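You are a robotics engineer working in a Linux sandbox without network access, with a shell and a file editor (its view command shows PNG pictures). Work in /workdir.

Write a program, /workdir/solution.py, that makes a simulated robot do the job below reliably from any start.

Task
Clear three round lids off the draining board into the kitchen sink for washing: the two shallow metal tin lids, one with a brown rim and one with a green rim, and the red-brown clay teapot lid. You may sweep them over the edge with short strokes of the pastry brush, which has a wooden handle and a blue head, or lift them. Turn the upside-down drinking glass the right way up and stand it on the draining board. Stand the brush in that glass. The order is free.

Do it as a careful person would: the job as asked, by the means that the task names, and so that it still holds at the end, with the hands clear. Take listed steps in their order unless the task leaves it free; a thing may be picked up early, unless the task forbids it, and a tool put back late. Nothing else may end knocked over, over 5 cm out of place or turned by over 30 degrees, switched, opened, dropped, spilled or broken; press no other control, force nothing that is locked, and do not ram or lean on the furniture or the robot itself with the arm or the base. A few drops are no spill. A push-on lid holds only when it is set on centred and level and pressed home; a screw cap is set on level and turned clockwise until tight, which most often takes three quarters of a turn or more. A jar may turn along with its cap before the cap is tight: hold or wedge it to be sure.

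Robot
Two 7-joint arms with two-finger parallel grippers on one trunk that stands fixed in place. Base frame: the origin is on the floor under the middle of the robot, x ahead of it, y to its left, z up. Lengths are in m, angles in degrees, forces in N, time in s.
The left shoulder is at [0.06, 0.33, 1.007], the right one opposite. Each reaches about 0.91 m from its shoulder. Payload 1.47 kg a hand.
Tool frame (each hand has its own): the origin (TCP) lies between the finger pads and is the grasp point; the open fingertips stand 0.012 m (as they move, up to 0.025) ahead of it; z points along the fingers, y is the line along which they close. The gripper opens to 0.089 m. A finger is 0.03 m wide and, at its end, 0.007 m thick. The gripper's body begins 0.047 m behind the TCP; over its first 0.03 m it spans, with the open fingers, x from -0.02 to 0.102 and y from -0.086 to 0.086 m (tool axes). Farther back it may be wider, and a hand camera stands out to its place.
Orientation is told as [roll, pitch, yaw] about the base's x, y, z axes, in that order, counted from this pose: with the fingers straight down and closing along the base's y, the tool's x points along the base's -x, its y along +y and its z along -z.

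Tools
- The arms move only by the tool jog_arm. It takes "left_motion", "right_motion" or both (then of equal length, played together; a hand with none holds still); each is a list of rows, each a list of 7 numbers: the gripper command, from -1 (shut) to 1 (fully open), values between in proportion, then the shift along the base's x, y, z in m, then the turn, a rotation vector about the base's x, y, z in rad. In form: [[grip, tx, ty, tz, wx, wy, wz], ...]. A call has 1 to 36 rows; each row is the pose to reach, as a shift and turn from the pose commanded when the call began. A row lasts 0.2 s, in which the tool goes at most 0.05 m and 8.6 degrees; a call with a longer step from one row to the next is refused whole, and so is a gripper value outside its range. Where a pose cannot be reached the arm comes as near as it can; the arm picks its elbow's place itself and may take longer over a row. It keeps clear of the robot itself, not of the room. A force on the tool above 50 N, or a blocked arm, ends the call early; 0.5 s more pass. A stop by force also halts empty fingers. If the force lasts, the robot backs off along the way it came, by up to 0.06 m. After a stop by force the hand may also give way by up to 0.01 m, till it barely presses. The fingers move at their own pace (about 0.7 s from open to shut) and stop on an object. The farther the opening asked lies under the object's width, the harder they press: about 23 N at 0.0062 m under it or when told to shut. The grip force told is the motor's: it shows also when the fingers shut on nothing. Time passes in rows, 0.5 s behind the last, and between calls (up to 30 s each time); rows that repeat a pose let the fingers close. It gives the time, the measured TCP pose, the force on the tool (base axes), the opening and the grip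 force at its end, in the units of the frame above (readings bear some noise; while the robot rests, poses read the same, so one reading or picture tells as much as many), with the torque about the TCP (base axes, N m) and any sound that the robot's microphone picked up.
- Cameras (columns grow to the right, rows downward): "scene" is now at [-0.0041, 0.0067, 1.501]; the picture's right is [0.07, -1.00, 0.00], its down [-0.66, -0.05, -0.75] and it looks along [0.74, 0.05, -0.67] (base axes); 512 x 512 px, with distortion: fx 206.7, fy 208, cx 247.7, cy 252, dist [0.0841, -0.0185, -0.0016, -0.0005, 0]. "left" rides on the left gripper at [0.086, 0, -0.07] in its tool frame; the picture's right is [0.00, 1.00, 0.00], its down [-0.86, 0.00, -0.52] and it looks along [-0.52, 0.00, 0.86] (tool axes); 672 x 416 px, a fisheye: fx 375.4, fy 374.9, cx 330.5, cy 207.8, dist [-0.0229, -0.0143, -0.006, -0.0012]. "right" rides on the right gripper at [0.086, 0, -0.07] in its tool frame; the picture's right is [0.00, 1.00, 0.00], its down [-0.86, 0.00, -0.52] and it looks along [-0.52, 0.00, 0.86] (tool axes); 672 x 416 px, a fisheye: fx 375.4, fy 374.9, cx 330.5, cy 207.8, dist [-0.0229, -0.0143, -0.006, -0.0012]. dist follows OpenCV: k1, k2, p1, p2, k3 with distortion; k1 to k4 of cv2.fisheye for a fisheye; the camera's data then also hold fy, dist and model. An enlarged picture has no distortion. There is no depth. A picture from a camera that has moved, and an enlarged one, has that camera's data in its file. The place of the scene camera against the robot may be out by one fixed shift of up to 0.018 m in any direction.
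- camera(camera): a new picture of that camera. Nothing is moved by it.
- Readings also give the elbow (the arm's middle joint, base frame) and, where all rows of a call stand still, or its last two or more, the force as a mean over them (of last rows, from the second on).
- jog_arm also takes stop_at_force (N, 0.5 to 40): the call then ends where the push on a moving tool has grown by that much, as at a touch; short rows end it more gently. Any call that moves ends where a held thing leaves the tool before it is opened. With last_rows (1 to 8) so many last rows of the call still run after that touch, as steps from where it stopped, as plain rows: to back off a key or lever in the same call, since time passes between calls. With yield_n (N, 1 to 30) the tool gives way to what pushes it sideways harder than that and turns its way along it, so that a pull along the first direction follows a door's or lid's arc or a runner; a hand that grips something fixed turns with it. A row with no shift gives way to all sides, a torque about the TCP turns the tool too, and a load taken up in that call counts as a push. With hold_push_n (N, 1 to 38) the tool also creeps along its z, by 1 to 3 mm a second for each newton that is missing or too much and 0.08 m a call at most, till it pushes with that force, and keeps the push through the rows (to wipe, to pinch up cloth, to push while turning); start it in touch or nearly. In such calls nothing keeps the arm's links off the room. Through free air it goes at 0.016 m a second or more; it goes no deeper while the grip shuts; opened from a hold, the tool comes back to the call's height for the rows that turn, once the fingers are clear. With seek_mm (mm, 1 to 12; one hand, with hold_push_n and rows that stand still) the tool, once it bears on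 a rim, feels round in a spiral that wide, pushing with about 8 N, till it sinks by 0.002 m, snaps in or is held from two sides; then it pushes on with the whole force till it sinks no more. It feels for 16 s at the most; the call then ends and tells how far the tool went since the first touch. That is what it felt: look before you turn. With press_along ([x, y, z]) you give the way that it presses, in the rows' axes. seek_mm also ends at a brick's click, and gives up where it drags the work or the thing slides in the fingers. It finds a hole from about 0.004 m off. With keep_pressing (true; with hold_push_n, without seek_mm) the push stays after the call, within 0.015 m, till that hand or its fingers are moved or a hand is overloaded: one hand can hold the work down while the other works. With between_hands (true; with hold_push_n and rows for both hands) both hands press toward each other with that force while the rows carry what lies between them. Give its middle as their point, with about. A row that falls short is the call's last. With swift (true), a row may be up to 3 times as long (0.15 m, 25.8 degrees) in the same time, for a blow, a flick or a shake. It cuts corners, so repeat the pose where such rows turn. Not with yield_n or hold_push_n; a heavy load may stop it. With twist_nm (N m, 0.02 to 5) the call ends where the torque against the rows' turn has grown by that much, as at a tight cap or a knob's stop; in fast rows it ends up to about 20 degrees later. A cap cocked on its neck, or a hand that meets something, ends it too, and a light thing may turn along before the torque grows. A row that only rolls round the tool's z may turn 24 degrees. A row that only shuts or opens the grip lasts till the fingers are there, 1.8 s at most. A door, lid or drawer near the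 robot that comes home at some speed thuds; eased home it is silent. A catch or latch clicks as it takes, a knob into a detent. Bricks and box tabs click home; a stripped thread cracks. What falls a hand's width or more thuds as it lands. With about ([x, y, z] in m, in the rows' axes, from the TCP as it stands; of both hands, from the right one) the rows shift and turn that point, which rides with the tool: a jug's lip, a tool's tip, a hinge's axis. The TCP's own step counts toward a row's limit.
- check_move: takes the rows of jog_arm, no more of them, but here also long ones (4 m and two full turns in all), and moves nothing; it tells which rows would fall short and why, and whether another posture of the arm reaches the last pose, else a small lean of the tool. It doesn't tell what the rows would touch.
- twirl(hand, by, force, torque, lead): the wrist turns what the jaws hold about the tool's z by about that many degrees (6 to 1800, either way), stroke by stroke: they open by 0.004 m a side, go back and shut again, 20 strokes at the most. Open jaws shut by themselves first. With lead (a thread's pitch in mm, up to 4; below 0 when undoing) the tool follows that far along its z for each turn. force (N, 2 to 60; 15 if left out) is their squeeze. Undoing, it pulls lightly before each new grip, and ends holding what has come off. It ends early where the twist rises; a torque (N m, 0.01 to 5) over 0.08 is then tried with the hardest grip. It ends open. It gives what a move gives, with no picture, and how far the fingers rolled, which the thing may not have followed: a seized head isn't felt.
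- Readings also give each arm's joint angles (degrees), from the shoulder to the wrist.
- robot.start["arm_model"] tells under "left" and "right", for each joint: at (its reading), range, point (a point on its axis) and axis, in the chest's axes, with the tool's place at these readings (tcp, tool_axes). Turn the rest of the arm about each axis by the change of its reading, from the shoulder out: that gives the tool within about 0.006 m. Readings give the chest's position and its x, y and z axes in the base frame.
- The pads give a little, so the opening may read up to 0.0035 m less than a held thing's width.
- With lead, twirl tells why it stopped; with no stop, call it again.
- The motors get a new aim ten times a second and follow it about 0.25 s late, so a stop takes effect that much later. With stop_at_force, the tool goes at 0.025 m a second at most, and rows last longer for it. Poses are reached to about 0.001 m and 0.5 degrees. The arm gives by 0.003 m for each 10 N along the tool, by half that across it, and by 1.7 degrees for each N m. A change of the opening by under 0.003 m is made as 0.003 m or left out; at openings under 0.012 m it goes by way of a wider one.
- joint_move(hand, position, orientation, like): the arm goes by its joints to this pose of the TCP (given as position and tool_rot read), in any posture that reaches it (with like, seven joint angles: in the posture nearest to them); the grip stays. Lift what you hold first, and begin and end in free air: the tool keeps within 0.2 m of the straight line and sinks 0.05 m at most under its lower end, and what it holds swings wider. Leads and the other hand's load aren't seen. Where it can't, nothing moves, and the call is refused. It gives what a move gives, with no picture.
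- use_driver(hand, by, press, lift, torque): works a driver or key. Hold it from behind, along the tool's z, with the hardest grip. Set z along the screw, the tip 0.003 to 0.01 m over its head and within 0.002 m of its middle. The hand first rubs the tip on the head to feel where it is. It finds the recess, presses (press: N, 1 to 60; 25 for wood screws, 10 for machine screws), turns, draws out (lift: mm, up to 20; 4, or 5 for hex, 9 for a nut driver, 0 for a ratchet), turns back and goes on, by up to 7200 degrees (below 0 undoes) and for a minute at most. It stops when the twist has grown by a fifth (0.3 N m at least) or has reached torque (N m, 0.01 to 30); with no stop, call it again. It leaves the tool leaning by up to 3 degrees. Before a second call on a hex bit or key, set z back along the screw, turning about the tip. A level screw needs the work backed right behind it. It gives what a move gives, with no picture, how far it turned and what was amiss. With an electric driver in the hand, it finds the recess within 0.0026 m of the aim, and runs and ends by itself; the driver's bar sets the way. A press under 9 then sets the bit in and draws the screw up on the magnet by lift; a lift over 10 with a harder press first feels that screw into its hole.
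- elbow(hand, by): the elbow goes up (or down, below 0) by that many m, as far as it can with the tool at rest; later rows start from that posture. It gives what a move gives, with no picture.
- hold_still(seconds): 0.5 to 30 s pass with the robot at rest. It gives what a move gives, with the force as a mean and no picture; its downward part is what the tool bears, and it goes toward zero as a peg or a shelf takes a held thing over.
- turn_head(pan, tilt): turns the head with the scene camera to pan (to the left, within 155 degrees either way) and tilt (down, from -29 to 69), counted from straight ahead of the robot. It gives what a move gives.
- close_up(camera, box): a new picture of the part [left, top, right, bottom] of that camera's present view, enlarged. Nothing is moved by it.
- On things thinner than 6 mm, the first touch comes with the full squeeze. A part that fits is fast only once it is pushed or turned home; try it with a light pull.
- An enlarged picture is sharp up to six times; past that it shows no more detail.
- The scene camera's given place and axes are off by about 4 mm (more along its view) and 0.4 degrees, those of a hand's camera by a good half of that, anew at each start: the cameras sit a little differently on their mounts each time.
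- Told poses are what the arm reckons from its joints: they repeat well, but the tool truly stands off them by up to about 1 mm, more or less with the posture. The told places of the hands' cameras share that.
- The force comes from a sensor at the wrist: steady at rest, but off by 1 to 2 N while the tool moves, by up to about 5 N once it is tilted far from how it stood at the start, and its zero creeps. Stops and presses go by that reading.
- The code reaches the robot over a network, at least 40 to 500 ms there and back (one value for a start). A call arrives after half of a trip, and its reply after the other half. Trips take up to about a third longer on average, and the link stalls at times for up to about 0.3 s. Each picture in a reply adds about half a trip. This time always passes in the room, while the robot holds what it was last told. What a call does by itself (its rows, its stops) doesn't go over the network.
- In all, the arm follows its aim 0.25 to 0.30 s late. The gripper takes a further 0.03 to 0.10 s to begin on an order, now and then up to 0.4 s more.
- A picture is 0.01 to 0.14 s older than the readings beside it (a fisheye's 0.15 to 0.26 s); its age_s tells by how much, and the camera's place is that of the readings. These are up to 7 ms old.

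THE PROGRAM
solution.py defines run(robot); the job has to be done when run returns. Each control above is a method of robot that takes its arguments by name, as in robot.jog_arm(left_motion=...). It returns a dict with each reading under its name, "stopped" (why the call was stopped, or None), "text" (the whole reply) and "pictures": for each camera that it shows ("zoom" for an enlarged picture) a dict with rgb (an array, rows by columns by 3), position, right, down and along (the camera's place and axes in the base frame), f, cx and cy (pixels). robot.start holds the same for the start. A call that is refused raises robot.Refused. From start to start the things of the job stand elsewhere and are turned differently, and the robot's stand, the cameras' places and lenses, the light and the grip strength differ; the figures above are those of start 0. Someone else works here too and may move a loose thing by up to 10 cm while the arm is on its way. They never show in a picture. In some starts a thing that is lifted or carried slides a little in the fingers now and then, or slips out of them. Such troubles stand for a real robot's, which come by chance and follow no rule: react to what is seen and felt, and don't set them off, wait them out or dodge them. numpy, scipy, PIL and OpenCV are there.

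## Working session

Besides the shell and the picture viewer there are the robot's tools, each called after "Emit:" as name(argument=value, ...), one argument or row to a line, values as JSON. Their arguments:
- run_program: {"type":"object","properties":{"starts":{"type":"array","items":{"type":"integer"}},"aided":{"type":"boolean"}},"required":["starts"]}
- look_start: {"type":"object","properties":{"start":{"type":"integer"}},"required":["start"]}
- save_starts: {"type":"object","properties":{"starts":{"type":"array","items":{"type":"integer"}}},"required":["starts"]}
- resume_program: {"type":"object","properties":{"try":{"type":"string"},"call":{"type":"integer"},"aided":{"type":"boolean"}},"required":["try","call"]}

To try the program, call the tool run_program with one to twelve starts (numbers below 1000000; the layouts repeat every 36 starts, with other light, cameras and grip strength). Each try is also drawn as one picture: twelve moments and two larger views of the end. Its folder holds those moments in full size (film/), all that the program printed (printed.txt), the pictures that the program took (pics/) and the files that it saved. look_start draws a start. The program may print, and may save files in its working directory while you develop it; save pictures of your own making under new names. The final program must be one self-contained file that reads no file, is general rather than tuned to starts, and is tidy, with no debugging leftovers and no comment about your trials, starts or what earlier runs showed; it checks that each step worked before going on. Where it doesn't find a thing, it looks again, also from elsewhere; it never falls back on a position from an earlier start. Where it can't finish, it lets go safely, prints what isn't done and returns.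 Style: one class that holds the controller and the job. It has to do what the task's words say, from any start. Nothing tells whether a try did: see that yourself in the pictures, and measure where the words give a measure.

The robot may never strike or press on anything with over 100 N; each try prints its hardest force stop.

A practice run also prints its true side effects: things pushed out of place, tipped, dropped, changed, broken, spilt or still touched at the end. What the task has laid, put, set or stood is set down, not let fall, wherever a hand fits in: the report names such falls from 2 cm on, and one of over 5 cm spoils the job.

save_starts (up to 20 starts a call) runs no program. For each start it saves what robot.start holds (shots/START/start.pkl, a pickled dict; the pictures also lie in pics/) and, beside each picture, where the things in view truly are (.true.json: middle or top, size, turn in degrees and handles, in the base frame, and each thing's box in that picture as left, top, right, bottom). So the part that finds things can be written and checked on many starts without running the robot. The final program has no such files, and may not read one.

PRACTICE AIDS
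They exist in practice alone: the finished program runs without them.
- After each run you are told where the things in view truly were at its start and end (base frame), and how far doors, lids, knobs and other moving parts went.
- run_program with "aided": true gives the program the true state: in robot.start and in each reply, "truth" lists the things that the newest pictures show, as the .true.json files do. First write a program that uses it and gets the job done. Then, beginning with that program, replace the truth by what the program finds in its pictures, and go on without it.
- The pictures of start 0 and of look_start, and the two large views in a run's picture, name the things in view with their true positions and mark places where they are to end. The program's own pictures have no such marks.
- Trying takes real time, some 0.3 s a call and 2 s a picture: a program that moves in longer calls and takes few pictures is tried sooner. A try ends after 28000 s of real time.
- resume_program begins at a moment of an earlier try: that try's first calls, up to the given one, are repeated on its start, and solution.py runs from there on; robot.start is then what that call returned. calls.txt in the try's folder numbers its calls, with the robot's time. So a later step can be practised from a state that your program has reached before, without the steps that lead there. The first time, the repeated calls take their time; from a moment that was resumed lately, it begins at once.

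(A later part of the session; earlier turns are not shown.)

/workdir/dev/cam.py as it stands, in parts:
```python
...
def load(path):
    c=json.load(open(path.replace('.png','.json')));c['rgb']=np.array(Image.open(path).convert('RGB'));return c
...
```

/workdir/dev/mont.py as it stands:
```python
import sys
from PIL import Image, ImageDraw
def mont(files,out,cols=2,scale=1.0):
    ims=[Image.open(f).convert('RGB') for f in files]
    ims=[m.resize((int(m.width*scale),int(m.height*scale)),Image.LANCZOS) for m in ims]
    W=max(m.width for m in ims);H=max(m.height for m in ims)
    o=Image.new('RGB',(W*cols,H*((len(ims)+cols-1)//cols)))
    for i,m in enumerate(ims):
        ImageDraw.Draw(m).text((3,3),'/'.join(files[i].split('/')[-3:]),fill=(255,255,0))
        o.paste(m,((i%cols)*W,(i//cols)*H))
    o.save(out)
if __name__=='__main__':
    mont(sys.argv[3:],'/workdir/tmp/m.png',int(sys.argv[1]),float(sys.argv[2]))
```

View /workdir/tmp/m.png

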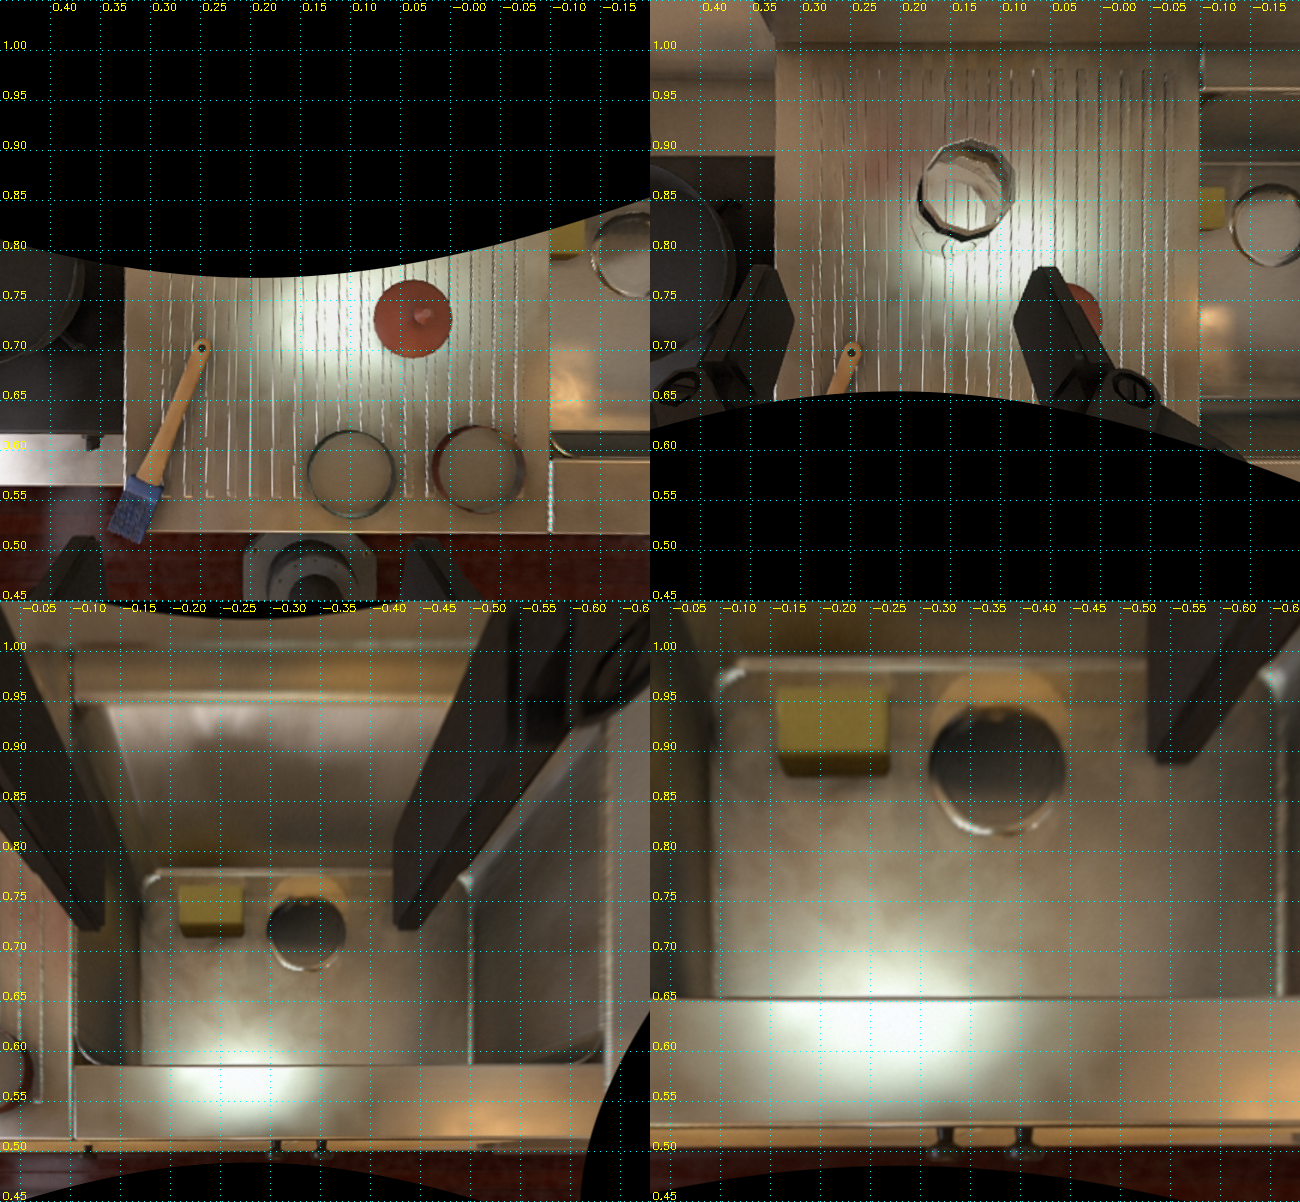

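```bash
cd /workdir; cat > dev/base.py <<'EOF'
import numpy as np, pickle
from scipy.spatial.transform import Rotation as Rot
np.set_printoptions(precision=4,suppress=True,linewidth=150)
R0=np.diag([-1.,1,-1])
def tool(z,x):
    z=np.array(z,float);z/=np.linalg.norm(z);x=np.array(x,float);x-=z*(x@z);x/=np.linalg.norm(x)
    return np.c_[x,np.cross(z,x),z]
def rot(ax,deg):
    ax=np.array(ax,float);return Rot.from_rotvec(ax/np.linalg.norm(ax)*np.radians(deg)).as_matrix()
def ori(az,tilt,spin=0):
    return rot([0,0,1],az)@rot([0,1,0],-tilt)@tool([0,0,-1],[1,0,0])@rot([0,0,1],-spin)
class J:
    def __init__(s,r):
        s.r=r;s.last=r.start;s.g={h:(1 if r.start[h+'_gripper_width']>0.087 else -1) for h in ('left','right')};s.n=0
    def pose(s,h):
        return np.array(s.last[h+'_position']),Rot.from_euler('xyz',s.last[h+'_tool_rot'],degrees=True).as_matrix()@R0
    def rep(s,h,tag=''):
        l=s.last;print(tag,h,l['time_s'],l[h+'_position'],l[h+'_tool_rot'],'F',l[h+'_wrist_force'],'T',l[h+'_ft_torque'],'w',l[h+'_gripper_width'],l[h+'_grip_force'],'q',l[h+'_joint angles'],l['stopped'] or '',[x for x in l['text'].split('\n') if x.split(':')[0] not in l])
    def move(s,h,p=None,R=None,v=0.04,w_=7,tag='',**k):
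        p0,Ra=s.pose(h);p=p0 if p is None else p;R=Ra if R is None else R
        w=Rot.from_matrix(R@Ra.T).as_rotvec();d=np.array(p)-p0
        n=int(max(np.linalg.norm(d)/v,np.degrees(np.linalg.norm(w))/w_))+1
        if n>36:
            s.move(h,p0+d/2,Rot.from_rotvec(w/2).as_matrix()@Ra,v,w_,tag,**k)
            if s.last['stopped']: return
            return s.move(h,p,R,v,w_,tag,**k)
        rows=[[s.g[h],*(d*(i+1)/n),*(w*(i+1)/n)] for i in range(n)]
        s.last=s.r.jog_arm(**{h+'_motion':[[float(v) for v in r] for r in rows]},**k);s.rep(h,tag)
    def grip(s,h,w):
        s.g[h]=float(np.clip(w/0.089*2-1,-1,1));s.last=s.r.jog_arm(**{h+'_motion':[[s.g[h],0,0,0,0,0,0]]*2});s.rep(h,'grip')
    def snap(s,c):
        o=s.r.camera(camera=c);s.truth={t['name']:t for t in o.get('truth',[])};return o
    def zoom(s,box=[160,160,330,330],c='scene'):
        o=s.r.close_up(camera=c,box=box);s.truth={t['name']:t for t in o.get('truth',[])};return o
EOF
cat dev/base.py > solution.py; cat >> solution.py <<'EOF'
def run(robot):
    j=J(robot)
    j.move('left',[0.45,0.3,1.15],ori(0,0,90))
    j.move('left',[0.55,0.2,1.1],ori(0,0,0))
    j.move('right',[0.45,-0.3,1.15],ori(0,0,-90))
    j.move('right',[0.55,-0.25,1.2],ori(0,0,0))
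    # look at the left gripper from the side with the right camera
    j.move('right',[0.55,-0.02,1.08],ori(90,115,0))
    j.snap('right')
    j.grip('left',0);j.snap('right')
    j.move('left',[0.55,0.2,1.1],ori(0,0,-90));j.snap('right')
    j.grip('left',0.089);j.snap('right')
    j.move('right',[0.6,-0.3,1.1],ori(0,0,0))
    j.move('left',[0.67,0.19,0.9],ori(0,0,-90))
    for w in (0.089,0.07,0.05,0.03,0.015,0):
        j.grip('left',w)
        j.move('left',[0.67,0.19,0.85],v=0.002,stop_at_force=3,tag='touch')
        j.move('left',[0.67,0.19,0.885])
    j.move('left',[0.55,0.3,1.1],ori(0,0,0))
    j.grip('right',0)
    j.move('right',[0.73,-0.37,0.95],ori(0,0,0))
    j.move('right',[0.73,-0.37,0.73],ori(0,0,0),stop_at_force=10)
    j.snap('right')
    j.move('right',[0.73,-0.37,0.66],v=0.002,stop_at_force=3,tag='touch')
    j.zoom([200,140,440,380])
    j.move('right',[0.73,-0.37,0.95],ori(0,0,0))
EOF
```

```text
(no output)
```

Emit:
run_program(
  starts=[0],
  aided=true,
)

```text
start 0: the program ran to its end; ended at 81 s after 40 calls; force stops 0; side effects: none; picture: runs/004_start0/film.png
truly, at the start (base frame, m): coffee bean tin lid middle [0.581, -0.021, 0.858], turned 58.0 degrees; kitchen sink middle [0.775, -0.37, 0.746], turned -90.0 degrees; ground coffee tin lid middle [0.576, 0.103, 0.858], turned -11.0 degrees; teapot lid middle [0.728, 0.042, 0.867], turned 120.0 degrees; drinking glass middle [0.83, 0.155, 0.902], turned -90.0 degrees; draining board top [0.66, 0.03, 0.852], turned -90.0 degrees; pastry brush middle [0.609, 0.285, 0.857], turned 158.0 degrees
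truly, at the end (base frame, m): coffee bean tin lid middle [0.581, -0.021, 0.858], turned 58.0 degrees; kitchen sink middle [0.775, -0.37, 0.746], turned -90.0 degrees; ground coffee tin lid middle [0.576, 0.103, 0.858], turned -11.0 degrees; teapot lid middle [0.728, 0.042, 0.867], turned 120.0 degrees; drinking glass middle [0.83, 0.155, 0.902], turned -90.0 degrees; draining board top [0.66, 0.03, 0.852], turned -90.0 degrees; pastry brush middle [0.609, 0.285, 0.857], turned 158.0 degrees; kitchen sponge middle [0.88, -0.22, 0.698]; hot water tap middle [1.015, -0.323, 1.19], turned to 0.0 degrees (shut 0.0, open 120.0); gas stove knob middle [0.59, 0.412, 0.736], turned to 0.0 degrees (shut 0.0, open 150.0); frying pan middle [0.71, 0.495, 0.843], turned 170.0 degrees; cold water tap middle [1.015, -0.538, 1.19], turned to 0.0 degrees (shut 0.0, open 120.0)
truly, parts that move: gas stove knob turns from 0 (shut) to 150 (open) degrees: 0 at the start, 0 to 0 on the way, 0 at the end; sink unit cutlery drawer slides from 0 (shut) to 389 (open) mm: 0 at the start, 0 to 0 on the way, 0 at the end; cold water tap turns from 0 (shut) to 120 (open) degrees: 0 at the start, 0 to 0 on the way, 0 at the end; sink unit cupboard right door turns from 0 (shut) to 100 (open) degrees: 0 at the start, 0 to 0 on the way, 0 at the end; sink unit cupboard left door turns from 0 (shut) to 100 (open) degrees: 0 at the start, 0 to 0 on the way, 0 at the end; hot water tap turns from 0 (shut) to 120 (open) degrees: 0 at the start, 0 to 0 on the way, 0 at the end
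 0.03 0.0 q [151.6, -93.0, -66.5, 77.5, -98.5, 112.0, -43.2]  []
grip left 52.0 [0.6698, 0.1898, 0.8849] [-0.1, 0.2, 90.0] F [-0.2, 0.1, 0.2] T [-0.01, -0.03, 0.0] w 0.0147 0.2 q [151.6, -93.0, -66.5, 77.5, -98.5, 112.0, -43.2]  []
touch left 53.9 [0.6701, 0.1897, 0.8778] [-0.1, 0.2, 90.1] F [-0.2, -0.1, 0.5] T [-0.01, -0.02, 0.0] w 0.0147 0.1 q [151.3, -93.4, -67.2, 77.8, -98.6, 111.3, -43.1] stopped in row 6 (left hand): the force on the tool changed by as much as was asked; the commanded pose now lies on the row's line, as far along as the tool got []
 left 54.7 [0.6696, 0.1903, 0.8848] [-0.1, 0.2, 90.0] F [-0.1, 0.2, 0.1] T [-0.02, -0.02, 0.0] w 0.0147 0.2 q [151.4, -92.7, -66.9, 77.5, -98.0, 111.7, -43.2]  []
grip left 56.0 [0.6698, 0.1907, 0.8848] [-0.1, 0.2, 90.0] F [-0.3, -0.2, 0.0] T [0.03, -0.05, -0.01] w 0.0 18.9 q [151.3, -92.7, -66.9, 77.5, -98.0, 111.7, -43.2]  []
touch left 58.0 [0.6699, 0.1909, 0.8768] [-0.1, 0.2, 90.0] F [-0.2, -0.2, 0.9] T [0.0, -0.01, 0.0] w 0.0 18.7 q [151.0, -93.2, -67.7, 78.0, -98.2, 110.9, -43.2] stopped in row 7 (left hand): the force on the tool changed by as much as was asked; the commanded pose now lies on the row's line, as far along as the tool got []
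 left 58.8 [0.67, 0.1897, 0.8847] [-0.1, 0.2, 90.0] F [0.0, -0.2, 0.2] T [0.03, 0.0, -0.02] w 0.0 18.4 q [151.4, -92.4, -67.3, 77.3, -97.6, 111.3, -43.2]  []
 left 62.0 [0.55, 0.3002, 1.1008] [0.2, 0.0, 180.0] F [-0.4, 0.2, 0.3] T [-0.03, -0.06, -0.01] w 0.0 18.6 q [135.9, -77.5, -47.8, 84.5, -77.9, 132.2, 50.0]  []
grip right 63.7 [0.6, -0.2999, 1.0998] [0.1, 0.0, 179.7] F [0.0, 0.1, -0.3] T [0.0, -0.01, -0.01] w 0.0 16.6 q [49.7, 23.2, -62.0, 77.4, 20.2, 91.2, -9.6]  []
 right 65.6 [0.7307, -0.3688, 0.9514] [0.1, 0.0, -179.7] F [-0.2, 0.5, 0.3] T [-0.05, -0.05, -0.02] w 0.0 16.2 q [18.0, 52.7, -46.5, 52.2, 35.3, 86.4, -17.3]  []
 right 75.1 [0.7292, -0.3708, 0.7285] [0.0, 0.0, 179.7] F [0.3, 0.4, -0.2] T [-0.06, 0.05, 0.0] w 0.0 16.8 q [21.1, 66.2, -41.8, 67.5, 43.8, 61.6, -23.0]  []
touch right 78.6 [0.7293, -0.371, 0.7074] [0.1, 0.0, 179.7] F [0.1, -0.2, 0.1] T [0.02, 0.03, -0.01] w 0.0 16.2 q [20.3, 68.3, -40.5, 66.7, 44.2, 59.8, -23.0] stopped in row 14 (right hand): the force on the tool changed by as much as was asked; the commanded pose now lies on the row's line, as far along as the tool got []
 right 80.9 [0.7298, -0.3702, 0.9499] [-0.3, 0.2, -179.8] F [0.4, 0.5, -0.6] T [-0.08, 0.06, -0.02] w 0.0 16.9 q [17.8, 52.0, -45.6, 53.3, 34.7, 85.7, -17.4]  []
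```

```bash
cd /workdir; cut -c1-200 runs/004_start0/printed.txt | head -32; P=runs/004_start0/pics; ls $P/*.png; python3 dev/mont.py 2 0.9 $(ls $P/*.png | tail -6)
```

```text
 left 3.6 [0.4338, 0.271, 1.1649] [-0.1, -0.1, -73.0] F [-0.1, -0.1, 0.0] T [0.03, -0.02, 0.0] w 0.0888 0.0 q [151.0, -82.9, -23.8, 90.4, -71.9, 155.0, -175.3]  []
 left 5.3 [0.4336, 0.271, 1.1651] [0.0, -0.1, -73.5] F [0.0, -0.1, -0.1] T [0.02, 0.0, 0.0] w 0.0888 0.1 q [152.0, -83.3, -22.9, 90.3, -72.6, 156.0, -175.3]  []
 right 8.5 [0.4273, -0.2647, 1.1698] [-0.1, 0.1, 75.1] F [-0.2, 0.0, -0.2] T [0.0, -0.04, -0.01] w 0.0888 0.0 q [152.3, -82.2, -23.3, 90.1, -70.9, 155.6, -175.3]  []
 right 9.4 [0.4273, -0.2646, 1.1696] [-0.1, 0.1, 75.0] F [-0.2, 0.1, -0.3] T [-0.01, -0.02, -0.01] w 0.0888 0.1 q [152.2, -82.2, -23.4, 90.2, -70.9, 155.5, -175.2]  []
 right 15.2 [0.5492, -0.0199, 1.0804] [179.2, 65.0, 89.2] F [1.2, 0.2, 1.8] T [-0.24, -0.09, 0.17] w 0.0888 0.1 q [126.3, -107.8, -82.9, 121.6, 15.1, 25.3, -108.6]  []
grip left 17.0 [0.434, 0.2704, 1.1645] [0.0, -0.1, -73.5] F [0.0, -0.1, 0.1] T [0.02, -0.01, 0.0] w 0.0 17.0 q [152.1, -83.3, -23.0, 90.3, -72.6, 155.9, -175.4]  []
 left 22.6 [0.5501, 0.2001, 1.1002] [0.2, 0.1, 90.2] F [-0.3, -0.3, 0.6] T [0.04, -0.03, 0.0] w 0.0 17.5 q [151.0, -78.2, -46.8, 80.5, -82.5, 134.0, -30.5]  []
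grip left 24.4 [0.5503, 0.2008, 1.0999] [0.1, 0.1, 90.1] F [-0.2, -0.1, 0.5] T [0.01, -0.04, 0.0] w 0.0888 0.1 q [150.9, -78.3, -46.8, 80.6, -82.5, 134.0, -30.6]  []
 right 29.2 [0.6002, -0.3003, 1.0997] [0.2, 0.0, 179.7] F [-0.3, 0.3, -0.4] T [-0.05, -0.06, -0.02] w 0.0888 0.1 q [49.6, 23.3, -62.1, 77.3, 20.3, 91.2, -9.6]  []
 left 31.1 [0.6699, 0.1895, 0.9] [0.0, 0.2, 90.0] F [-0.1, 0.1, 0.4] T [-0.01, -0.02, 0.0] w 0.0888 0.0 q [153.4, -93.6, -62.7, 76.2, -100.8, 115.3, -43.8]  []
grip left 32.1 [0.6696, 0.1897, 0.8999] [-0.1, 0.2, 90.0] F [-0.2, 0.0, 0.2] T [0.01, -0.03, -0.01] w 0.0888 0.0 q [153.2, -93.7, -62.6, 76.4, -100.8, 115.3, -43.6]  []
touch left 36.8 [0.6698, 0.1901, 0.8646] [0.0, 0.1, 90.0] F [-0.2, -0.2, 0.8] T [0.02, 0.02, 0.01] w 0.0888 0.0 q [151.4, -96.4, -65.7, 78.9, -101.7, 112.2, -43.3] stopped in row 21 (left hand): the f
 left 37.7 [0.6708, 0.1896, 0.885] [-0.1, 0.2, 90.1] F [-0.2, 0.0, 0.0] T [0.01, -0.02, -0.01] w 0.0888 0.1 q [152.3, -94.1, -64.8, 77.2, -100.3, 113.2, -43.5]  []
grip left 39.0 [0.6709, 0.1894, 0.8854] [-0.1, 0.2, 90.0] F [-0.1, 0.0, 0.1] T [0.0, -0.02, 0.0] w 0.0699 0.1 q [152.3, -94.1, -64.8, 77.2, -100.3, 113.2, -43.5]  []
touch left 41.5 [0.6704, 0.1902, 0.8712] [-0.1, 0.2, 90.0] F [-0.2, -0.1, 0.9] T [0.01, 0.01, 0.0] w 0.0699 0.3 q [151.5, -95.1, -66.1, 78.3, -100.5, 112.0, -43.3] stopped in row 10 (left hand): the f
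 left 42.4 [0.6695, 0.19, 0.8846] [-0.1, 0.2, 90.1] F [-0.2, -0.1, 0.2] T [0.01, -0.02, -0.01] w 0.0699 0.0 q [151.8, -93.8, -65.5, 77.6, -99.5, 112.7, -43.3]  []
grip left 43.6 [0.6695, 0.1901, 0.8848] [-0.1, 0.2, 90.1] F [-0.1, 0.0, 0.3] T [0.0, -0.01, -0.01] w 0.05 0.2 q [151.8, -93.7, -65.5, 77.6, -99.4, 112.7, -43.3]  []
touch left 45.8 [0.6697, 0.19, 0.8753] [-0.1, 0.2, 90.1] F [-0.1, -0.1, 0.5] T [0.0, -0.01, 0.0] w 0.05 0.1 q [151.3, -94.4, -66.4, 78.2, -99.6, 111.9, -43.2] stopped in row 8 (left hand): the force o
 left 46.6 [0.6696, 0.1894, 0.885] [-0.1, 0.2, 90.1] F [-0.2, 0.1, 0.3] T [0.0, -0.03, -0.01] w 0.05 0.0 q [151.8, -93.3, -66.0, 77.5, -98.9, 112.4, -43.2]  []
grip left 47.9 [0.6697, 0.1894, 0.885] [-0.1, 0.2, 90.1] F [-0.2, 0.1, 0.2] T [-0.01, -0.03, 0.0] w 0.03 0.1 q [151.8, -93.3, -66.0, 77.5, -98.9, 112.3, -43.2]  []
touch left 49.9 [0.67, 0.1899, 0.8773] [-0.1, 0.2, 90.1] F [-0.3, -0.1, 0.4] T [0.01, -0.03, -0.01] w 0.03 0.2 q [151.4, -93.8, -66.8, 77.9, -99.0, 111.6, -43.1] stopped in row 7 (left hand): the forc
 left 50.7 [0.6697, 0.1898, 0.8849] [-0.1, 0.2, 90.0] F [-0.2, 0.1, 0.1] T [-0.01, -0.02, 0.0] w 0.03 0.0 q [151.6, -93.0, -66.5, 77.5, -98.5, 112.0, -43.2]  []
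grip left 52.0 [0.6698, 0.1898, 0.8849] [-0.1, 0.2, 90.0] F [-0.2, 0.1, 0.2] T [-0.01, -0.03, 0.0] w 0.0147 0.2 q [151.6, -93.0, -66.5, 77.5, -98.5, 112.0, -43.2]  []
touch left 53.9 [0.6701, 0.1897, 0.8778] [-0.1, 0.2, 90.1] F [-0.2, -0.1, 0.5] T [-0.01, -0.02, 0.0] w 0.0147 0.1 q [151.3, -93.4, -67.2, 77.8, -98.6, 111.3, -43.1] stopped in row 6 (left hand): the f
 left 54.7 [0.6696, 0.1903, 0.8848] [-0.1, 0.2, 90.0] F [-0.1, 0.2, 0.1] T [-0.02, -0.02, 0.0] w 0.0147 0.2 q [151.4, -92.7, -66.9, 77.5, -98.0, 111.7, -43.2]  []
grip left 56.0 [0.6698, 0.1907, 0.8848] [-0.1, 0.2, 90.0] F [-0.3, -0.2, 0.0] T [0.03, -0.05, -0.01] w 0.0 18.9 q [151.3, -92.7, -66.9, 77.5, -98.0, 111.7, -43.2]  []
touch left 58.0 [0.6699, 0.1909, 0.8768] [-0.1, 0.2, 90.0] F [-0.2, -0.2, 0.9] T [0.0, -0.01, 0.0] w 0.0 18.7 q [151.0, -93.2, -67.7, 78.0, -98.2, 110.9, -43.2] stopped in row 7 (left hand): the force
 left 58.8 [0.67, 0.1897, 0.8847] [-0.1, 0.2, 90.0] F [0.0, -0.2, 0.2] T [0.03, 0.0, -0.02] w 0.0 18.4 q [151.4, -92.4, -67.3, 77.3, -97.6, 111.3, -43.2]  []
 left 62.0 [0.55, 0.3002, 1.1008] [0.2, 0.0, 180.0] F [-0.4, 0.2, 0.3] T [-0.03, -0.06, -0.01] w 0.0 18.6 q [135.9, -77.5, -47.8, 84.5, -77.9, 132.2, 50.0]  []
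grip right 63.7 [0.6, -0.2999, 1.0998] [0.1, 0.0, 179.7] F [0.0, 0.1, -0.3] T [0.0, -0.01, -0.01] w 0.0 16.6 q [49.7, 23.2, -62.0, 77.4, 20.2, 91.2, -9.6]  []
 right 65.6 [0.7307, -0.3688, 0.9514] [0.1, 0.0, -179.7] F [-0.2, 0.5, 0.3] T [-0.05, -0.05, -0.02] w 0.0 16.2 q [18.0, 52.7, -46.5, 52.2, 35.3, 86.4, -17.3]  []
 right 75.1 [0.7292, -0.3708, 0.7285] [0.0, 0.0, 179.7] F [0.3, 0.4, -0.2] T [-0.06, 0.05, 0.0] w 0.0 16.8 q [21.1, 66.2, -41.8, 67.5, 43.8, 61.6, -23.0]  []
runs/004_start0/pics/000_left.png
runs/004_start0/pics/000_right.png
runs/004_start0/pics/000_scene.png
runs/004_start0/pics/008_right.png
runs/004_start0/pics/010_right.png
runs/004_start0/pics/013_right.png
runs/004_start0/pics/015_right.png
runs/004_start0/pics/047_right.png
runs/004_start0/pics/049_zoom.png
```

View /workdir/tmp/m.png

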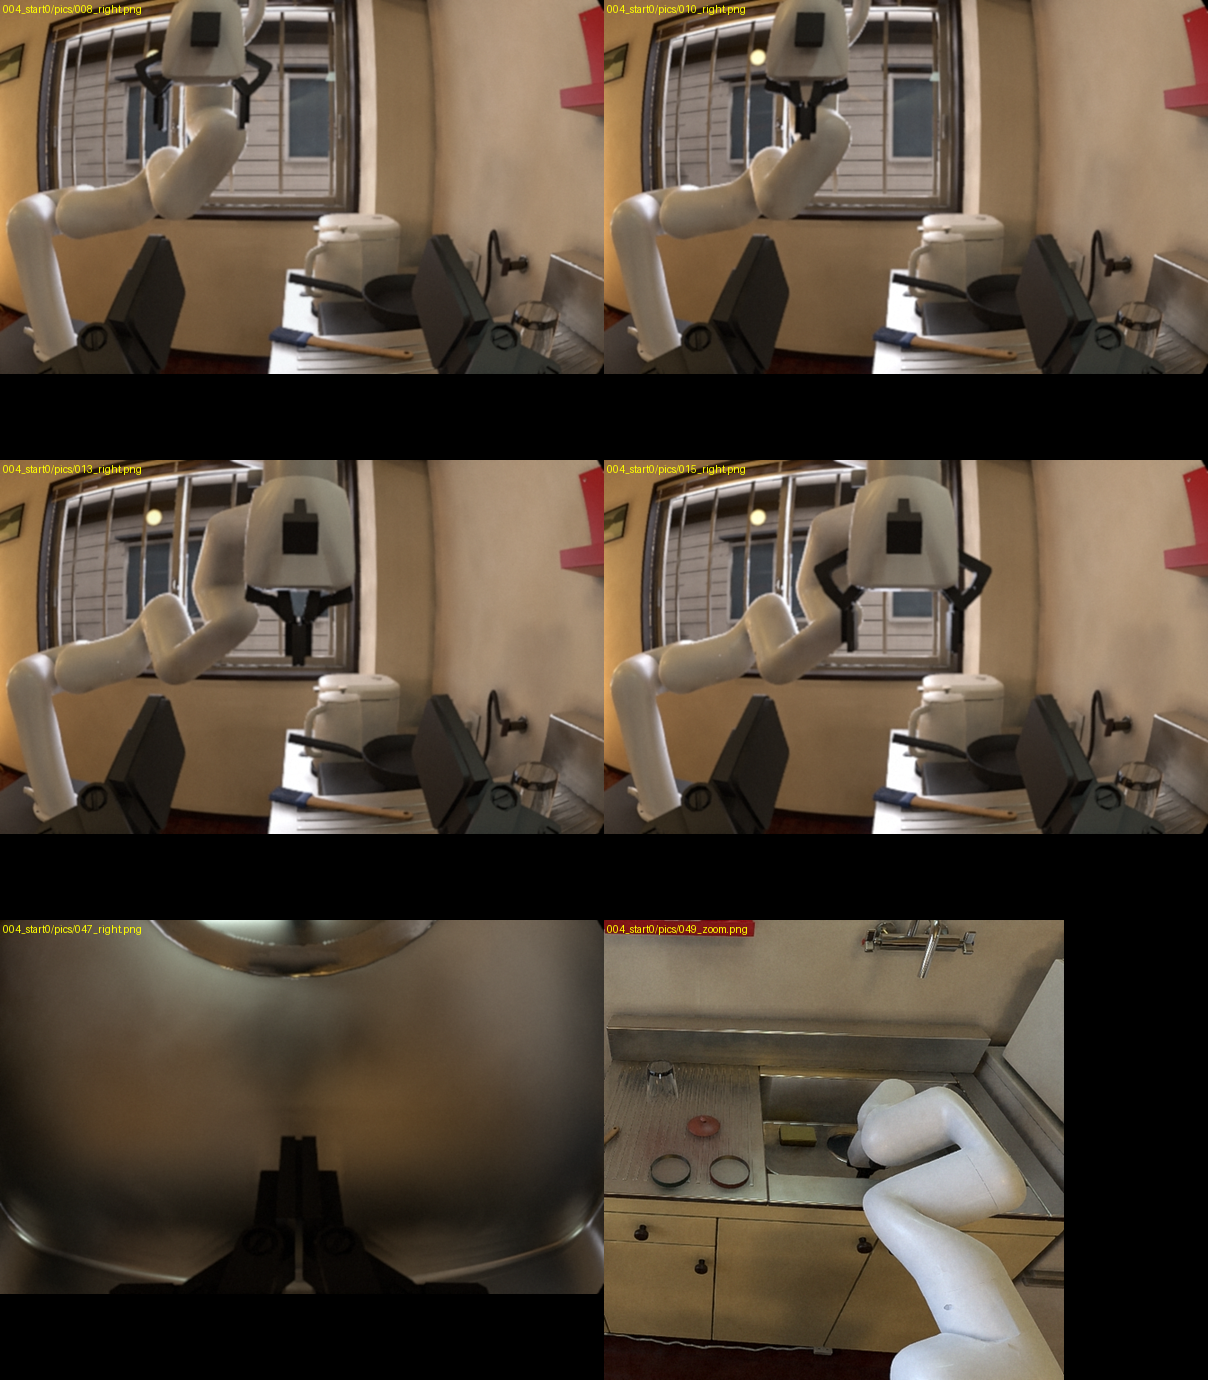

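```bash
cd /workdir; cat > dev/fastkin.py <<'EOF'
import numpy as np, pickle, cv2
np.set_printoptions(precision=3,suppress=True,linewidth=150)
def ex(w): return cv2.Rodrigues(np.asarray(w,float))[0]
def lg(R): return cv2.Rodrigues(np.ascontiguousarray(R))[0].ravel()
def rot(ax,deg): return ex(np.array(ax,float)/np.linalg.norm(ax)*np.radians(deg))
def tool(z,x):
    z=np.array(z,float);z/=np.linalg.norm(z);x=np.array(x,float);x-=z*(x@z);x/=np.linalg.norm(x)
    return np.c_[x,np.cross(z,x),z]
def ori(az,tilt,spin=0):
    return rot([0,0,1],az)@rot([0,1,0],-tilt)@tool([0,0,-1],[1,0,0])@rot([0,0,1],-spin)
class Arm:
    def __init__(s,m,sg,chest=(0,0,1.007)):
        s.sg=sg;s.at=np.radians(m['at']); s.rng=np.radians(m['range']); s.pt=np.array(m['point'])+chest
        s.ax=np.array(m['axis']); s.ax/=np.linalg.norm(s.ax,axis=1)[:,None]
        s.tcp=np.array(m['tcp'])+chest; s.R=ex(lg(np.array(m['tool_axes']).T)) if 0 else np.array(m['tool_axes']).T
    def fk(s,q):
        R=np.eye(3);t=np.zeros(3);P=np.empty((7,3));A=np.empty((7,3))
        for i in range(7):
            P[i]=R@s.pt[i]+t;A[i]=R@s.ax[i]
            R=R@ex(s.ax[i]*(q[i]-s.at[i]));t=P[i]-R@s.pt[i]
        return R@s.tcp+t,R@s.R,P,A
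    def ik(s,p,R,q0,bias=0.,margin=4,it=40):
        q=np.array(q0,float);lo=s.rng[:,0]+np.radians(margin);hi=s.rng[:,1]-np.radians(margin)
        for k in range(it):
            pp,RR,P,A=s.fk(q)
            e=np.r_[p-pp,0.25*lg(R@RR.T)]
            if np.linalg.norm(e)<3e-4 and (k>12 or not bias): break
            J=np.r_[np.cross(A,pp-P).T,0.25*A.T]
            Ji=J.T@np.linalg.inv(J@J.T+1e-4*np.eye(6))
            z=np.zeros(7)
            if k<12: z[2]=-bias*q[2]
            dq=Ji@(e-J@z)+z
            dq*=min(1,0.4/np.abs(dq).max())
            q=np.clip(q+dq,lo,hi)
        return q,np.linalg.norm(e)
    def best(s,p,R):
        az=np.arctan2(p[1]-s.pt[0][1],p[0]-s.pt[0][0])*-s.sg
        out=[]
        for q7 in (0,-2,2):
            q,e=s.ik(p,R,[az,0.4,0,1.5,0,1.0,q7],bias=0.5)
            if e<1e-3: out.append(q)
        return out
    def follow(s,q,poses):
        Q=[]
        for p,R in poses:
            q,e=s.ik(p,R,q)
            if e>1e-3: return None
            Q.append(q)
        return np.array(Q)
    def margin(s,Q):
        Q=np.atleast_2d(Q);return np.degrees(min((Q-s.rng[:,0]).min(),(s.rng[:,1]-Q).min()))
d=pickle.load(open('/workdir/shots/0/start.pkl','rb'))
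L=Arm(d['arm_model']['left'],1);Rr=Arm(d['arm_model']['right'],-1)
def line(p0,R0,p1,R1,n=12):
    w=lg(R1@R0.T);return [(p0+(p1-p0)*t,ex(w*t)@R0) for t in np.linspace(0,1,n+1)[1:]]
EOF
cat > dev/search.py <<'EOF'
from fastkin import *
import itertools
th1=50
pg=np.array([0.70,0.17,0.98]);Rg=ori(-10,th1)
qg=L.best(pg,Rg)[0];print(np.degrees(qg))
H=np.array([0.62,0.10,0.97])
res=[]
for az,el,roll,s in itertools.product((-90,-110,-130),(0,15,30),range(0,360,30),(1,-1)):
    a=rot([0,0,1],az)@rot([0,1,0],-el)@[1,0,0]
    m=rot(a,roll)@np.cross(a,np.cross([0,0,-1],a));m/=np.linalg.norm(m)
    c,sn=np.cos(np.radians(th1)),np.sin(np.radians(th1))
    RL=tool(c*a+sn*m,c*m-sn*a);pL=H-0.025*a
    if RL[2,2]>-0.1: continue
    Q=L.follow(qg,line(pg,Rg,pL,RL))
    if Q is None: continue
    t2=np.radians(25);m2=s*m
    RR=tool(-np.cos(t2)*a+np.sin(t2)*m2,np.cos(t2)*m2+np.sin(t2)*a);pR=H+0.035*a
    if RR[2,2]>0.05: continue
    for qr in Rr.best(pR,RR):
        Q2=Rr.follow(qr,line(pR,RR,np.array([0.64,0.07,0.95]),ori(35,25)))
        if Q2 is None: continue
        wl=min(L.fk(q)[2][4][2] for q in Q);wr=min(Rr.fk(q)[2][4][2] for q in Q2)
        print(az,el,roll,s,'mL %.0f mR %.0f'%(L.margin(Q),Rr.margin(Q2)),'rotL %.0f rotR %.0f'%(np.degrees(np.linalg.norm(lg(RL@Rg.T))),np.degrees(np.linalg.norm(lg(RR@ori(35,25).T)))),'wz %.2f %.2f'%(wl,wr),np.degrees(Q[-1]).round(),np.degrees(qr).round(),RL[:,2],RR[:,2]);break
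EOF
cd dev; time python3 search.py
```

```text
[ 27.809  16.181 -16.778 120.053 -17.088  -5.836  21.606]
-90 0 0 1 mL 63 mR 72 rotL 126 rotR 142 wz 1.10 1.11 [12. 21. -6. 97. 47. 66. 75.] [20. 31.  0. 92. 78. 60. 64.] [ 0.    -0.643 -0.766] [-0.     0.906 -0.423]
-90 0 30 1 mL 61 mR 82 rotL 109 rotR 123 wz 1.09 1.11 [ -6.   9.  19. 119.  65.  33.  40.] [ 23.  26.   1. 102.  94.  48.  25.] [ 0.383 -0.643 -0.663] [ 0.211  0.906 -0.366]
-90 0 60 1 mL 44 mR 67 rotL 97 rotR 107 wz 1.05 1.09 [-60.  56.  87. 137.  21. -24.  34.] [ 24.  24.   2. 109. 116.  47. -20.] [ 0.663 -0.643 -0.383] [ 0.366  0.906 -0.211]
-90 15 0 1 mL 63 mR 74 rotL 134 rotR 137 wz 1.11 1.14 [ -4.  23.   8. 100.  58.  68.  64.] [24. 30. -0. 88. 59. 55. 81.] [ 0.    -0.819 -0.574] [-0.     0.766 -0.643]
-90 15 30 1 mL 61 mR 84 rotL 120 rotR 115 wz 1.09 1.14 [-28.  15.  39. 120.  81.  40.  26.] [27. 23.  0. 99. 72. 38. 44.] [ 0.383 -0.793 -0.474] [ 0.211  0.781 -0.588]
-90 15 60 1 mL 40 mR 77 rotL 110 rotR 96 wz 1.02 1.12 [-62.  78.  88. 138.  13. -28.  30.] [ 29.  21.   1. 105.  98.  32.  -6.] [ 0.663 -0.72  -0.204] [ 0.366  0.821 -0.439]
-90 15 330 1 mL 63 mR 38 rotL 150 rotR 160 wz 1.12 1.14 [  0.  45.  -1.  68.  54. 100.  90.] [ 20.  39.  -0.  73.  57.  73. 111.] [-0.383 -0.793 -0.474] [-0.211  0.781 -0.588]
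-90 30 0 1 mL 64 mR 73 rotL 143 rotR 133 wz 1.08 1.14 [-18.  30.  21. 101.  66.  71.  55.] [ 27.  31.  -1.  79.  38.  58. 100.] [ 0.    -0.94  -0.342] [-0.     0.574 -0.819]
-90 30 0 -1 mL 64 mR 49 rotL 143 rotR 80 wz 1.08 1.07 [-18.  30.  21. 101.  66.  71.  55.] [  14.   35.    4.   94.   96.   72. -130.] [ 0.    -0.94  -0.342] [-0.     0.996 -0.087]
-90 30 30 1 mL 61 mR 88 rotL 132 rotR 108 wz 1.07 1.14 [-49.  30.  60. 120.  86.  40.  16.] [31. 24. -0. 95. 43. 37. 68.] [ 0.383 -0.888 -0.253] [ 0.211  0.602 -0.77 ]
-90 30 30 -1 mL 61 mR 30 rotL 132 rotR 101 wz 1.07 1.07 [-49.  30.  60. 120.  86.  40.  16.] [  11.   44.    6.   80.   82.   80. -148.] [ 0.383 -0.888 -0.253] [-0.211  0.968 -0.136]
-90 30 330 1 mL 60 mR 36 rotL 156 rotR 158 wz 1.06 1.14 [ -9.  50.  11.  70.  57. 100.  83.] [ 23.  42.   0.  62.  41.  77. 127.] [-0.383 -0.888 -0.253] [-0.211  0.602 -0.77 ]
-90 30 330 -1 mL 60 mR 70 rotL 156 rotR 65 wz 1.06 1.09 [ -9.  50.  11.  70.  57. 100.  83.] [  19.   28.    3.  104.  107.   59. -108.] [-0.383 -0.888 -0.253] [ 0.211  0.968 -0.136]
-110 0 0 1 mL 64 mR 77 rotL 114 rotR 155 wz 1.11 1.11 [ 7. 33. -1. 77. 39. 84. 66.] [ 28.  21.   1. 107.  98.  37.  59.] [-0.22  -0.604 -0.766] [ 0.31   0.852 -0.423]
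-110 0 30 1 mL 62 mR 64 rotL 100 rotR 135 wz 1.10 1.11 [-12.  19.  21. 106.  52.  52.  34.] [ 32.  20.   1. 109. 123.  27.  12.] [ 0.14  -0.735 -0.663] [ 0.509  0.779 -0.366]
-110 0 60 1 mL 58 mR 34 rotL 92 rotR 117 wz 1.09 1.10 [-62.  49.  83. 123.  46.  12.   3.] [ 31.  19.   2. 113. 153.  33. -43.] [ 0.404 -0.831 -0.383] [ 0.654  0.726 -0.211]
-110 15 0 1 mL 64 mR 81 rotL 124 rotR 152 wz 1.11 1.14 [-5. 39.  9. 76. 46. 87. 62.] [ 31.  21.   0. 103.  67.  32.  89.] [-0.28  -0.77  -0.574] [ 0.262  0.72  -0.643]
-110 15 30 1 mL 62 mR 75 rotL 113 rotR 130 wz 1.10 1.13 [-25.  26.  33. 105.  59.  58.  30.] [ 36.  19.   1. 107.  84.  14.  49.] [ 0.089 -0.876 -0.474] [ 0.466  0.661 -0.588]
-110 15 60 1 mL 54 mR 55 rotL 106 rotR 108 wz 1.05 1.12 [-64.  64.  85. 123.  45.  13.   3.] [ 36.  20.   2. 104. 136.  10. -29.] [ 0.377 -0.903 -0.204] [ 0.625  0.646 -0.439]
-110 15 60 -1 mL 54 mR 26 rotL 106 rotR 115 wz 1.05 1.01 [-64.  64.  85. 123.  45.  13.   3.] [ -36.   86.   86.  102.    9.   26. -155.] [ 0.377 -0.903 -0.204] [-0.026  0.999 -0.03 ]
-110 30 0 1 mL 65 mR 66 rotL 135 rotR 150 wz 1.08 1.14 [-14.  46.  20.  74.  51.  91.  60.] [ 33.  23.  -1.  94.  35.  40. 119.] [-0.321 -0.883 -0.342] [ 0.196  0.539 -0.819]
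-110 30 0 -1 mL 65 mR 35 rotL 135 rotR 69 wz 1.08 1.08 [-14.  46.  20.  74.  51.  91.  60.] [  16.   24.    9.  110.  119.   53. -144.] [-0.321 -0.883 -0.342] [ 0.341  0.936 -0.087]
-110 30 30 1 mL 63 mR 78 rotL 126 rotR 125 wz 1.06 1.14 [-34.  36.  41. 103.  63.  63.  28.] [ 37.  19.  -1. 105.  30.  20.  97.] [ 0.056 -0.966 -0.253] [ 0.404  0.493 -0.77 ]
-110 30 30 -1 mL 63 mR 21 rotL 126 rotR 86 wz 1.06 1.08 [-34.  36.  41. 103.  63.  63.  28.] [  11.   29.   11.  103.  100.   60. -159.] [ 0.056 -0.966 -0.253] [ 0.132  0.982 -0.136]
-130 0 0 1 mL 47 mR 58 rotL 104 rotR 169 wz 1.11 1.12 [  5.  52.   4.  44.  31. 105.  60.] [ 36.  19.   1. 107. 133.  16.  40.] [-0.413 -0.492 -0.766] [ 0.583  0.694 -0.423]
-130 0 30 1 mL 63 mR 23 rotL 94 rotR 149 wz 1.10 1.00 [-13.  32.  23.  87.  39.  71.  30.] [ 33.  26.   5. 124.   2. -39. 144.] [-0.12  -0.739 -0.663] [ 0.744  0.558 -0.366]
-130 0 60 1 mL 62 mR 46 rotL 90 rotR 129 wz 1.09 0.96 [-48.  42.  62. 105.  43.  47.   0.] [ 48.  33.  -5. 121.  18. -53. 112.] [ 0.095 -0.919 -0.383] [ 0.863  0.459 -0.211]
-130 15 30 1 mL 63 mR 70 rotL 108 rotR 145 wz 1.10 1.10 [-20.  41.  30.  81.  43.  78.  33.] [ 39.  21.   9. 110.  70. -13.  78.] [-0.216 -0.853 -0.474] [ 0.664  0.462 -0.588]
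-130 15 60 1 mL 62 mR 61 rotL 105 rotR 122 wz 1.05 1.03 [-48.  51.  62. 102.  46.  53.   3.] [ 42.  25.   6. 117.  42. -32.  82.] [ 0.045 -0.978 -0.204] [ 0.808  0.393 -0.439]
-130 15 60 -1 mL 62 mR 35 rotL 105 rotR 102 wz 1.05 0.93 [-48.  51.  62. 102.  46.  53.   3.] [ 12.  50.   8.  95. -63. -65. -30.] [ 0.045 -0.978 -0.204] [ 0.317  0.948 -0.03 ]
-130 30 30 1 mL 64 mR 39 rotL 122 rotR 141 wz 1.05 1.13 [-23.  50.  33.  77.  47.  85.  35.] [ 46.  18.  -9. 108.  -7.  15. 151.] [-0.278 -0.927 -0.253] [ 0.549  0.325 -0.77 ]
-130 30 30 -1 mL 64 mR 56 rotL 122 rotR 74 wz 1.05 0.96 [-23.  50.  33.  77.  47.  85.  35.] [-10.  47.  39. 111. -53. -43. -22.] [-0.278 -0.927 -0.253] [ 0.46   0.877 -0.136]
real	0m1.234s
user	0m1.255s
sys	0m0.036s
```

```bash
cd /workdir; (grep -v "^d=pickle\|^L=Arm" dev/fastkin.py; cat <<'EOF'
from scipy.spatial.transform import Rotation as Rot
np.set_printoptions(precision=4,suppress=True,linewidth=150)
R0=np.diag([-1.,1,-1])
EOF
sed -n '/^class J/,$p' dev/base.py; cat <<'EOF'
    def arm(s,h):
        return Arm(s.r.start['arm_model'][h],1 if h=='left' else -1) if not hasattr(s,'arms') else s.arms[h]
    def swing(s,h,p,R):
        a=s.arms[h];q=max(a.best(np.array(p),R),key=a.margin)
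        s.last=s.r.joint_move(hand=h,position=[float(v) for v in p],orientation=[float(v) for v in Rot.from_matrix(R@R0).as_euler('xyz',degrees=True)],like=[float(v) for v in np.degrees(q)]);s.rep(h,'swing %s'%np.degrees(q).round())
    def tell(s,name,c='scene'):
        s.snap(c);t=s.truth.get(name);print('   TRUTH',t and (t['name'],t['centre'],t['yaw'],t['tilt'],t['foot_top_z']));return t
import pickle
def mk(robot):
    j=J(robot);d=robot.start.get('arm_model') or pickle.load(open('/workdir/shots/0/start.pkl','rb'))['arm_model'];j.arms={'left':Arm(d['left'],1),'right':Arm(d['right'],-1)};return j
EOF
) > dev/base2.py
cat dev/base2.py > solution.py; cat >> solution.py <<'EOF'
def run(robot):
    j=mk(robot);G='drinking glass'
    j.swing('right',[0.5,-0.35,1.12],ori(0,10))
    j.swing('left',[0.5,0.38,1.12],ori(0,10))
    g=np.array(j.tell(G)['centre'])
    th1=50;AZ=-18
    for _ in range(3):
        Rg=ori(AZ,th1);p=np.array([g[0],g[1],0.952-0.026])
        j.swing('left',p-0.09*Rg[:,2]+[0,0,0.03],Rg)
        g2=np.array(j.tell(G,'left')['centre'])
        if np.linalg.norm(g2-g)<0.003:break
        g=g2
    j.move('left',p-0.05*Rg[:,2],Rg);j.snap('left')
    j.move('left',p,Rg,v=0.01,stop_at_force=5)
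    j.grip('left',0);j.tell(G,'left')
    j.move('left',p+[0,0,0.03],v=0.01);j.tell(G,'left')
    H=np.array([0.64,0.10,0.97])
    j.move('left',H+[0.05,0.05,0.02],Rg,v=0.025);j.tell(G,'left')
    a=rot([0,0,1],-90)@rot([0,1,0],-15)@[1,0,0]
    m=rot(a,15)@np.cross(a,np.cross([0,0,-1],a));m/=np.linalg.norm(m)
    c,sn=np.cos(np.radians(th1)),np.sin(np.radians(th1))
    RL=tool(c*a+sn*m,c*m-sn*a);pL=H-0.024*a
    j.move('left',pL,RL,w_=5);j.tell(G,'left');j.zoom()
    t2=np.radians(25)
    RR=tool(-np.cos(t2)*a+np.sin(t2)*m,np.cos(t2)*m+np.sin(t2)*a);pR=H+0.036*a
    j.swing('right',pR-0.09*RR[:,2],RR);j.snap('right')
    j.move('right',pR,RR,v=0.01,stop_at_force=5);j.zoom([200,200,290,290])
    j.grip('right',0);j.tell(G,'right')
    j.grip('left',0.089);j.tell(G,'right')
    j.move('left',pL-0.08*RL[:,2],v=0.02);j.tell(G,'right')
    j.move('left',[0.55,0.35,1.1],ori(0,10))
    Rd=ori(35,25)
    j.move('right',[0.66,0.1,0.98],Rd,w_=5);j.tell(G,'right');j.zoom()
EOF
```

```text
(no output)
```

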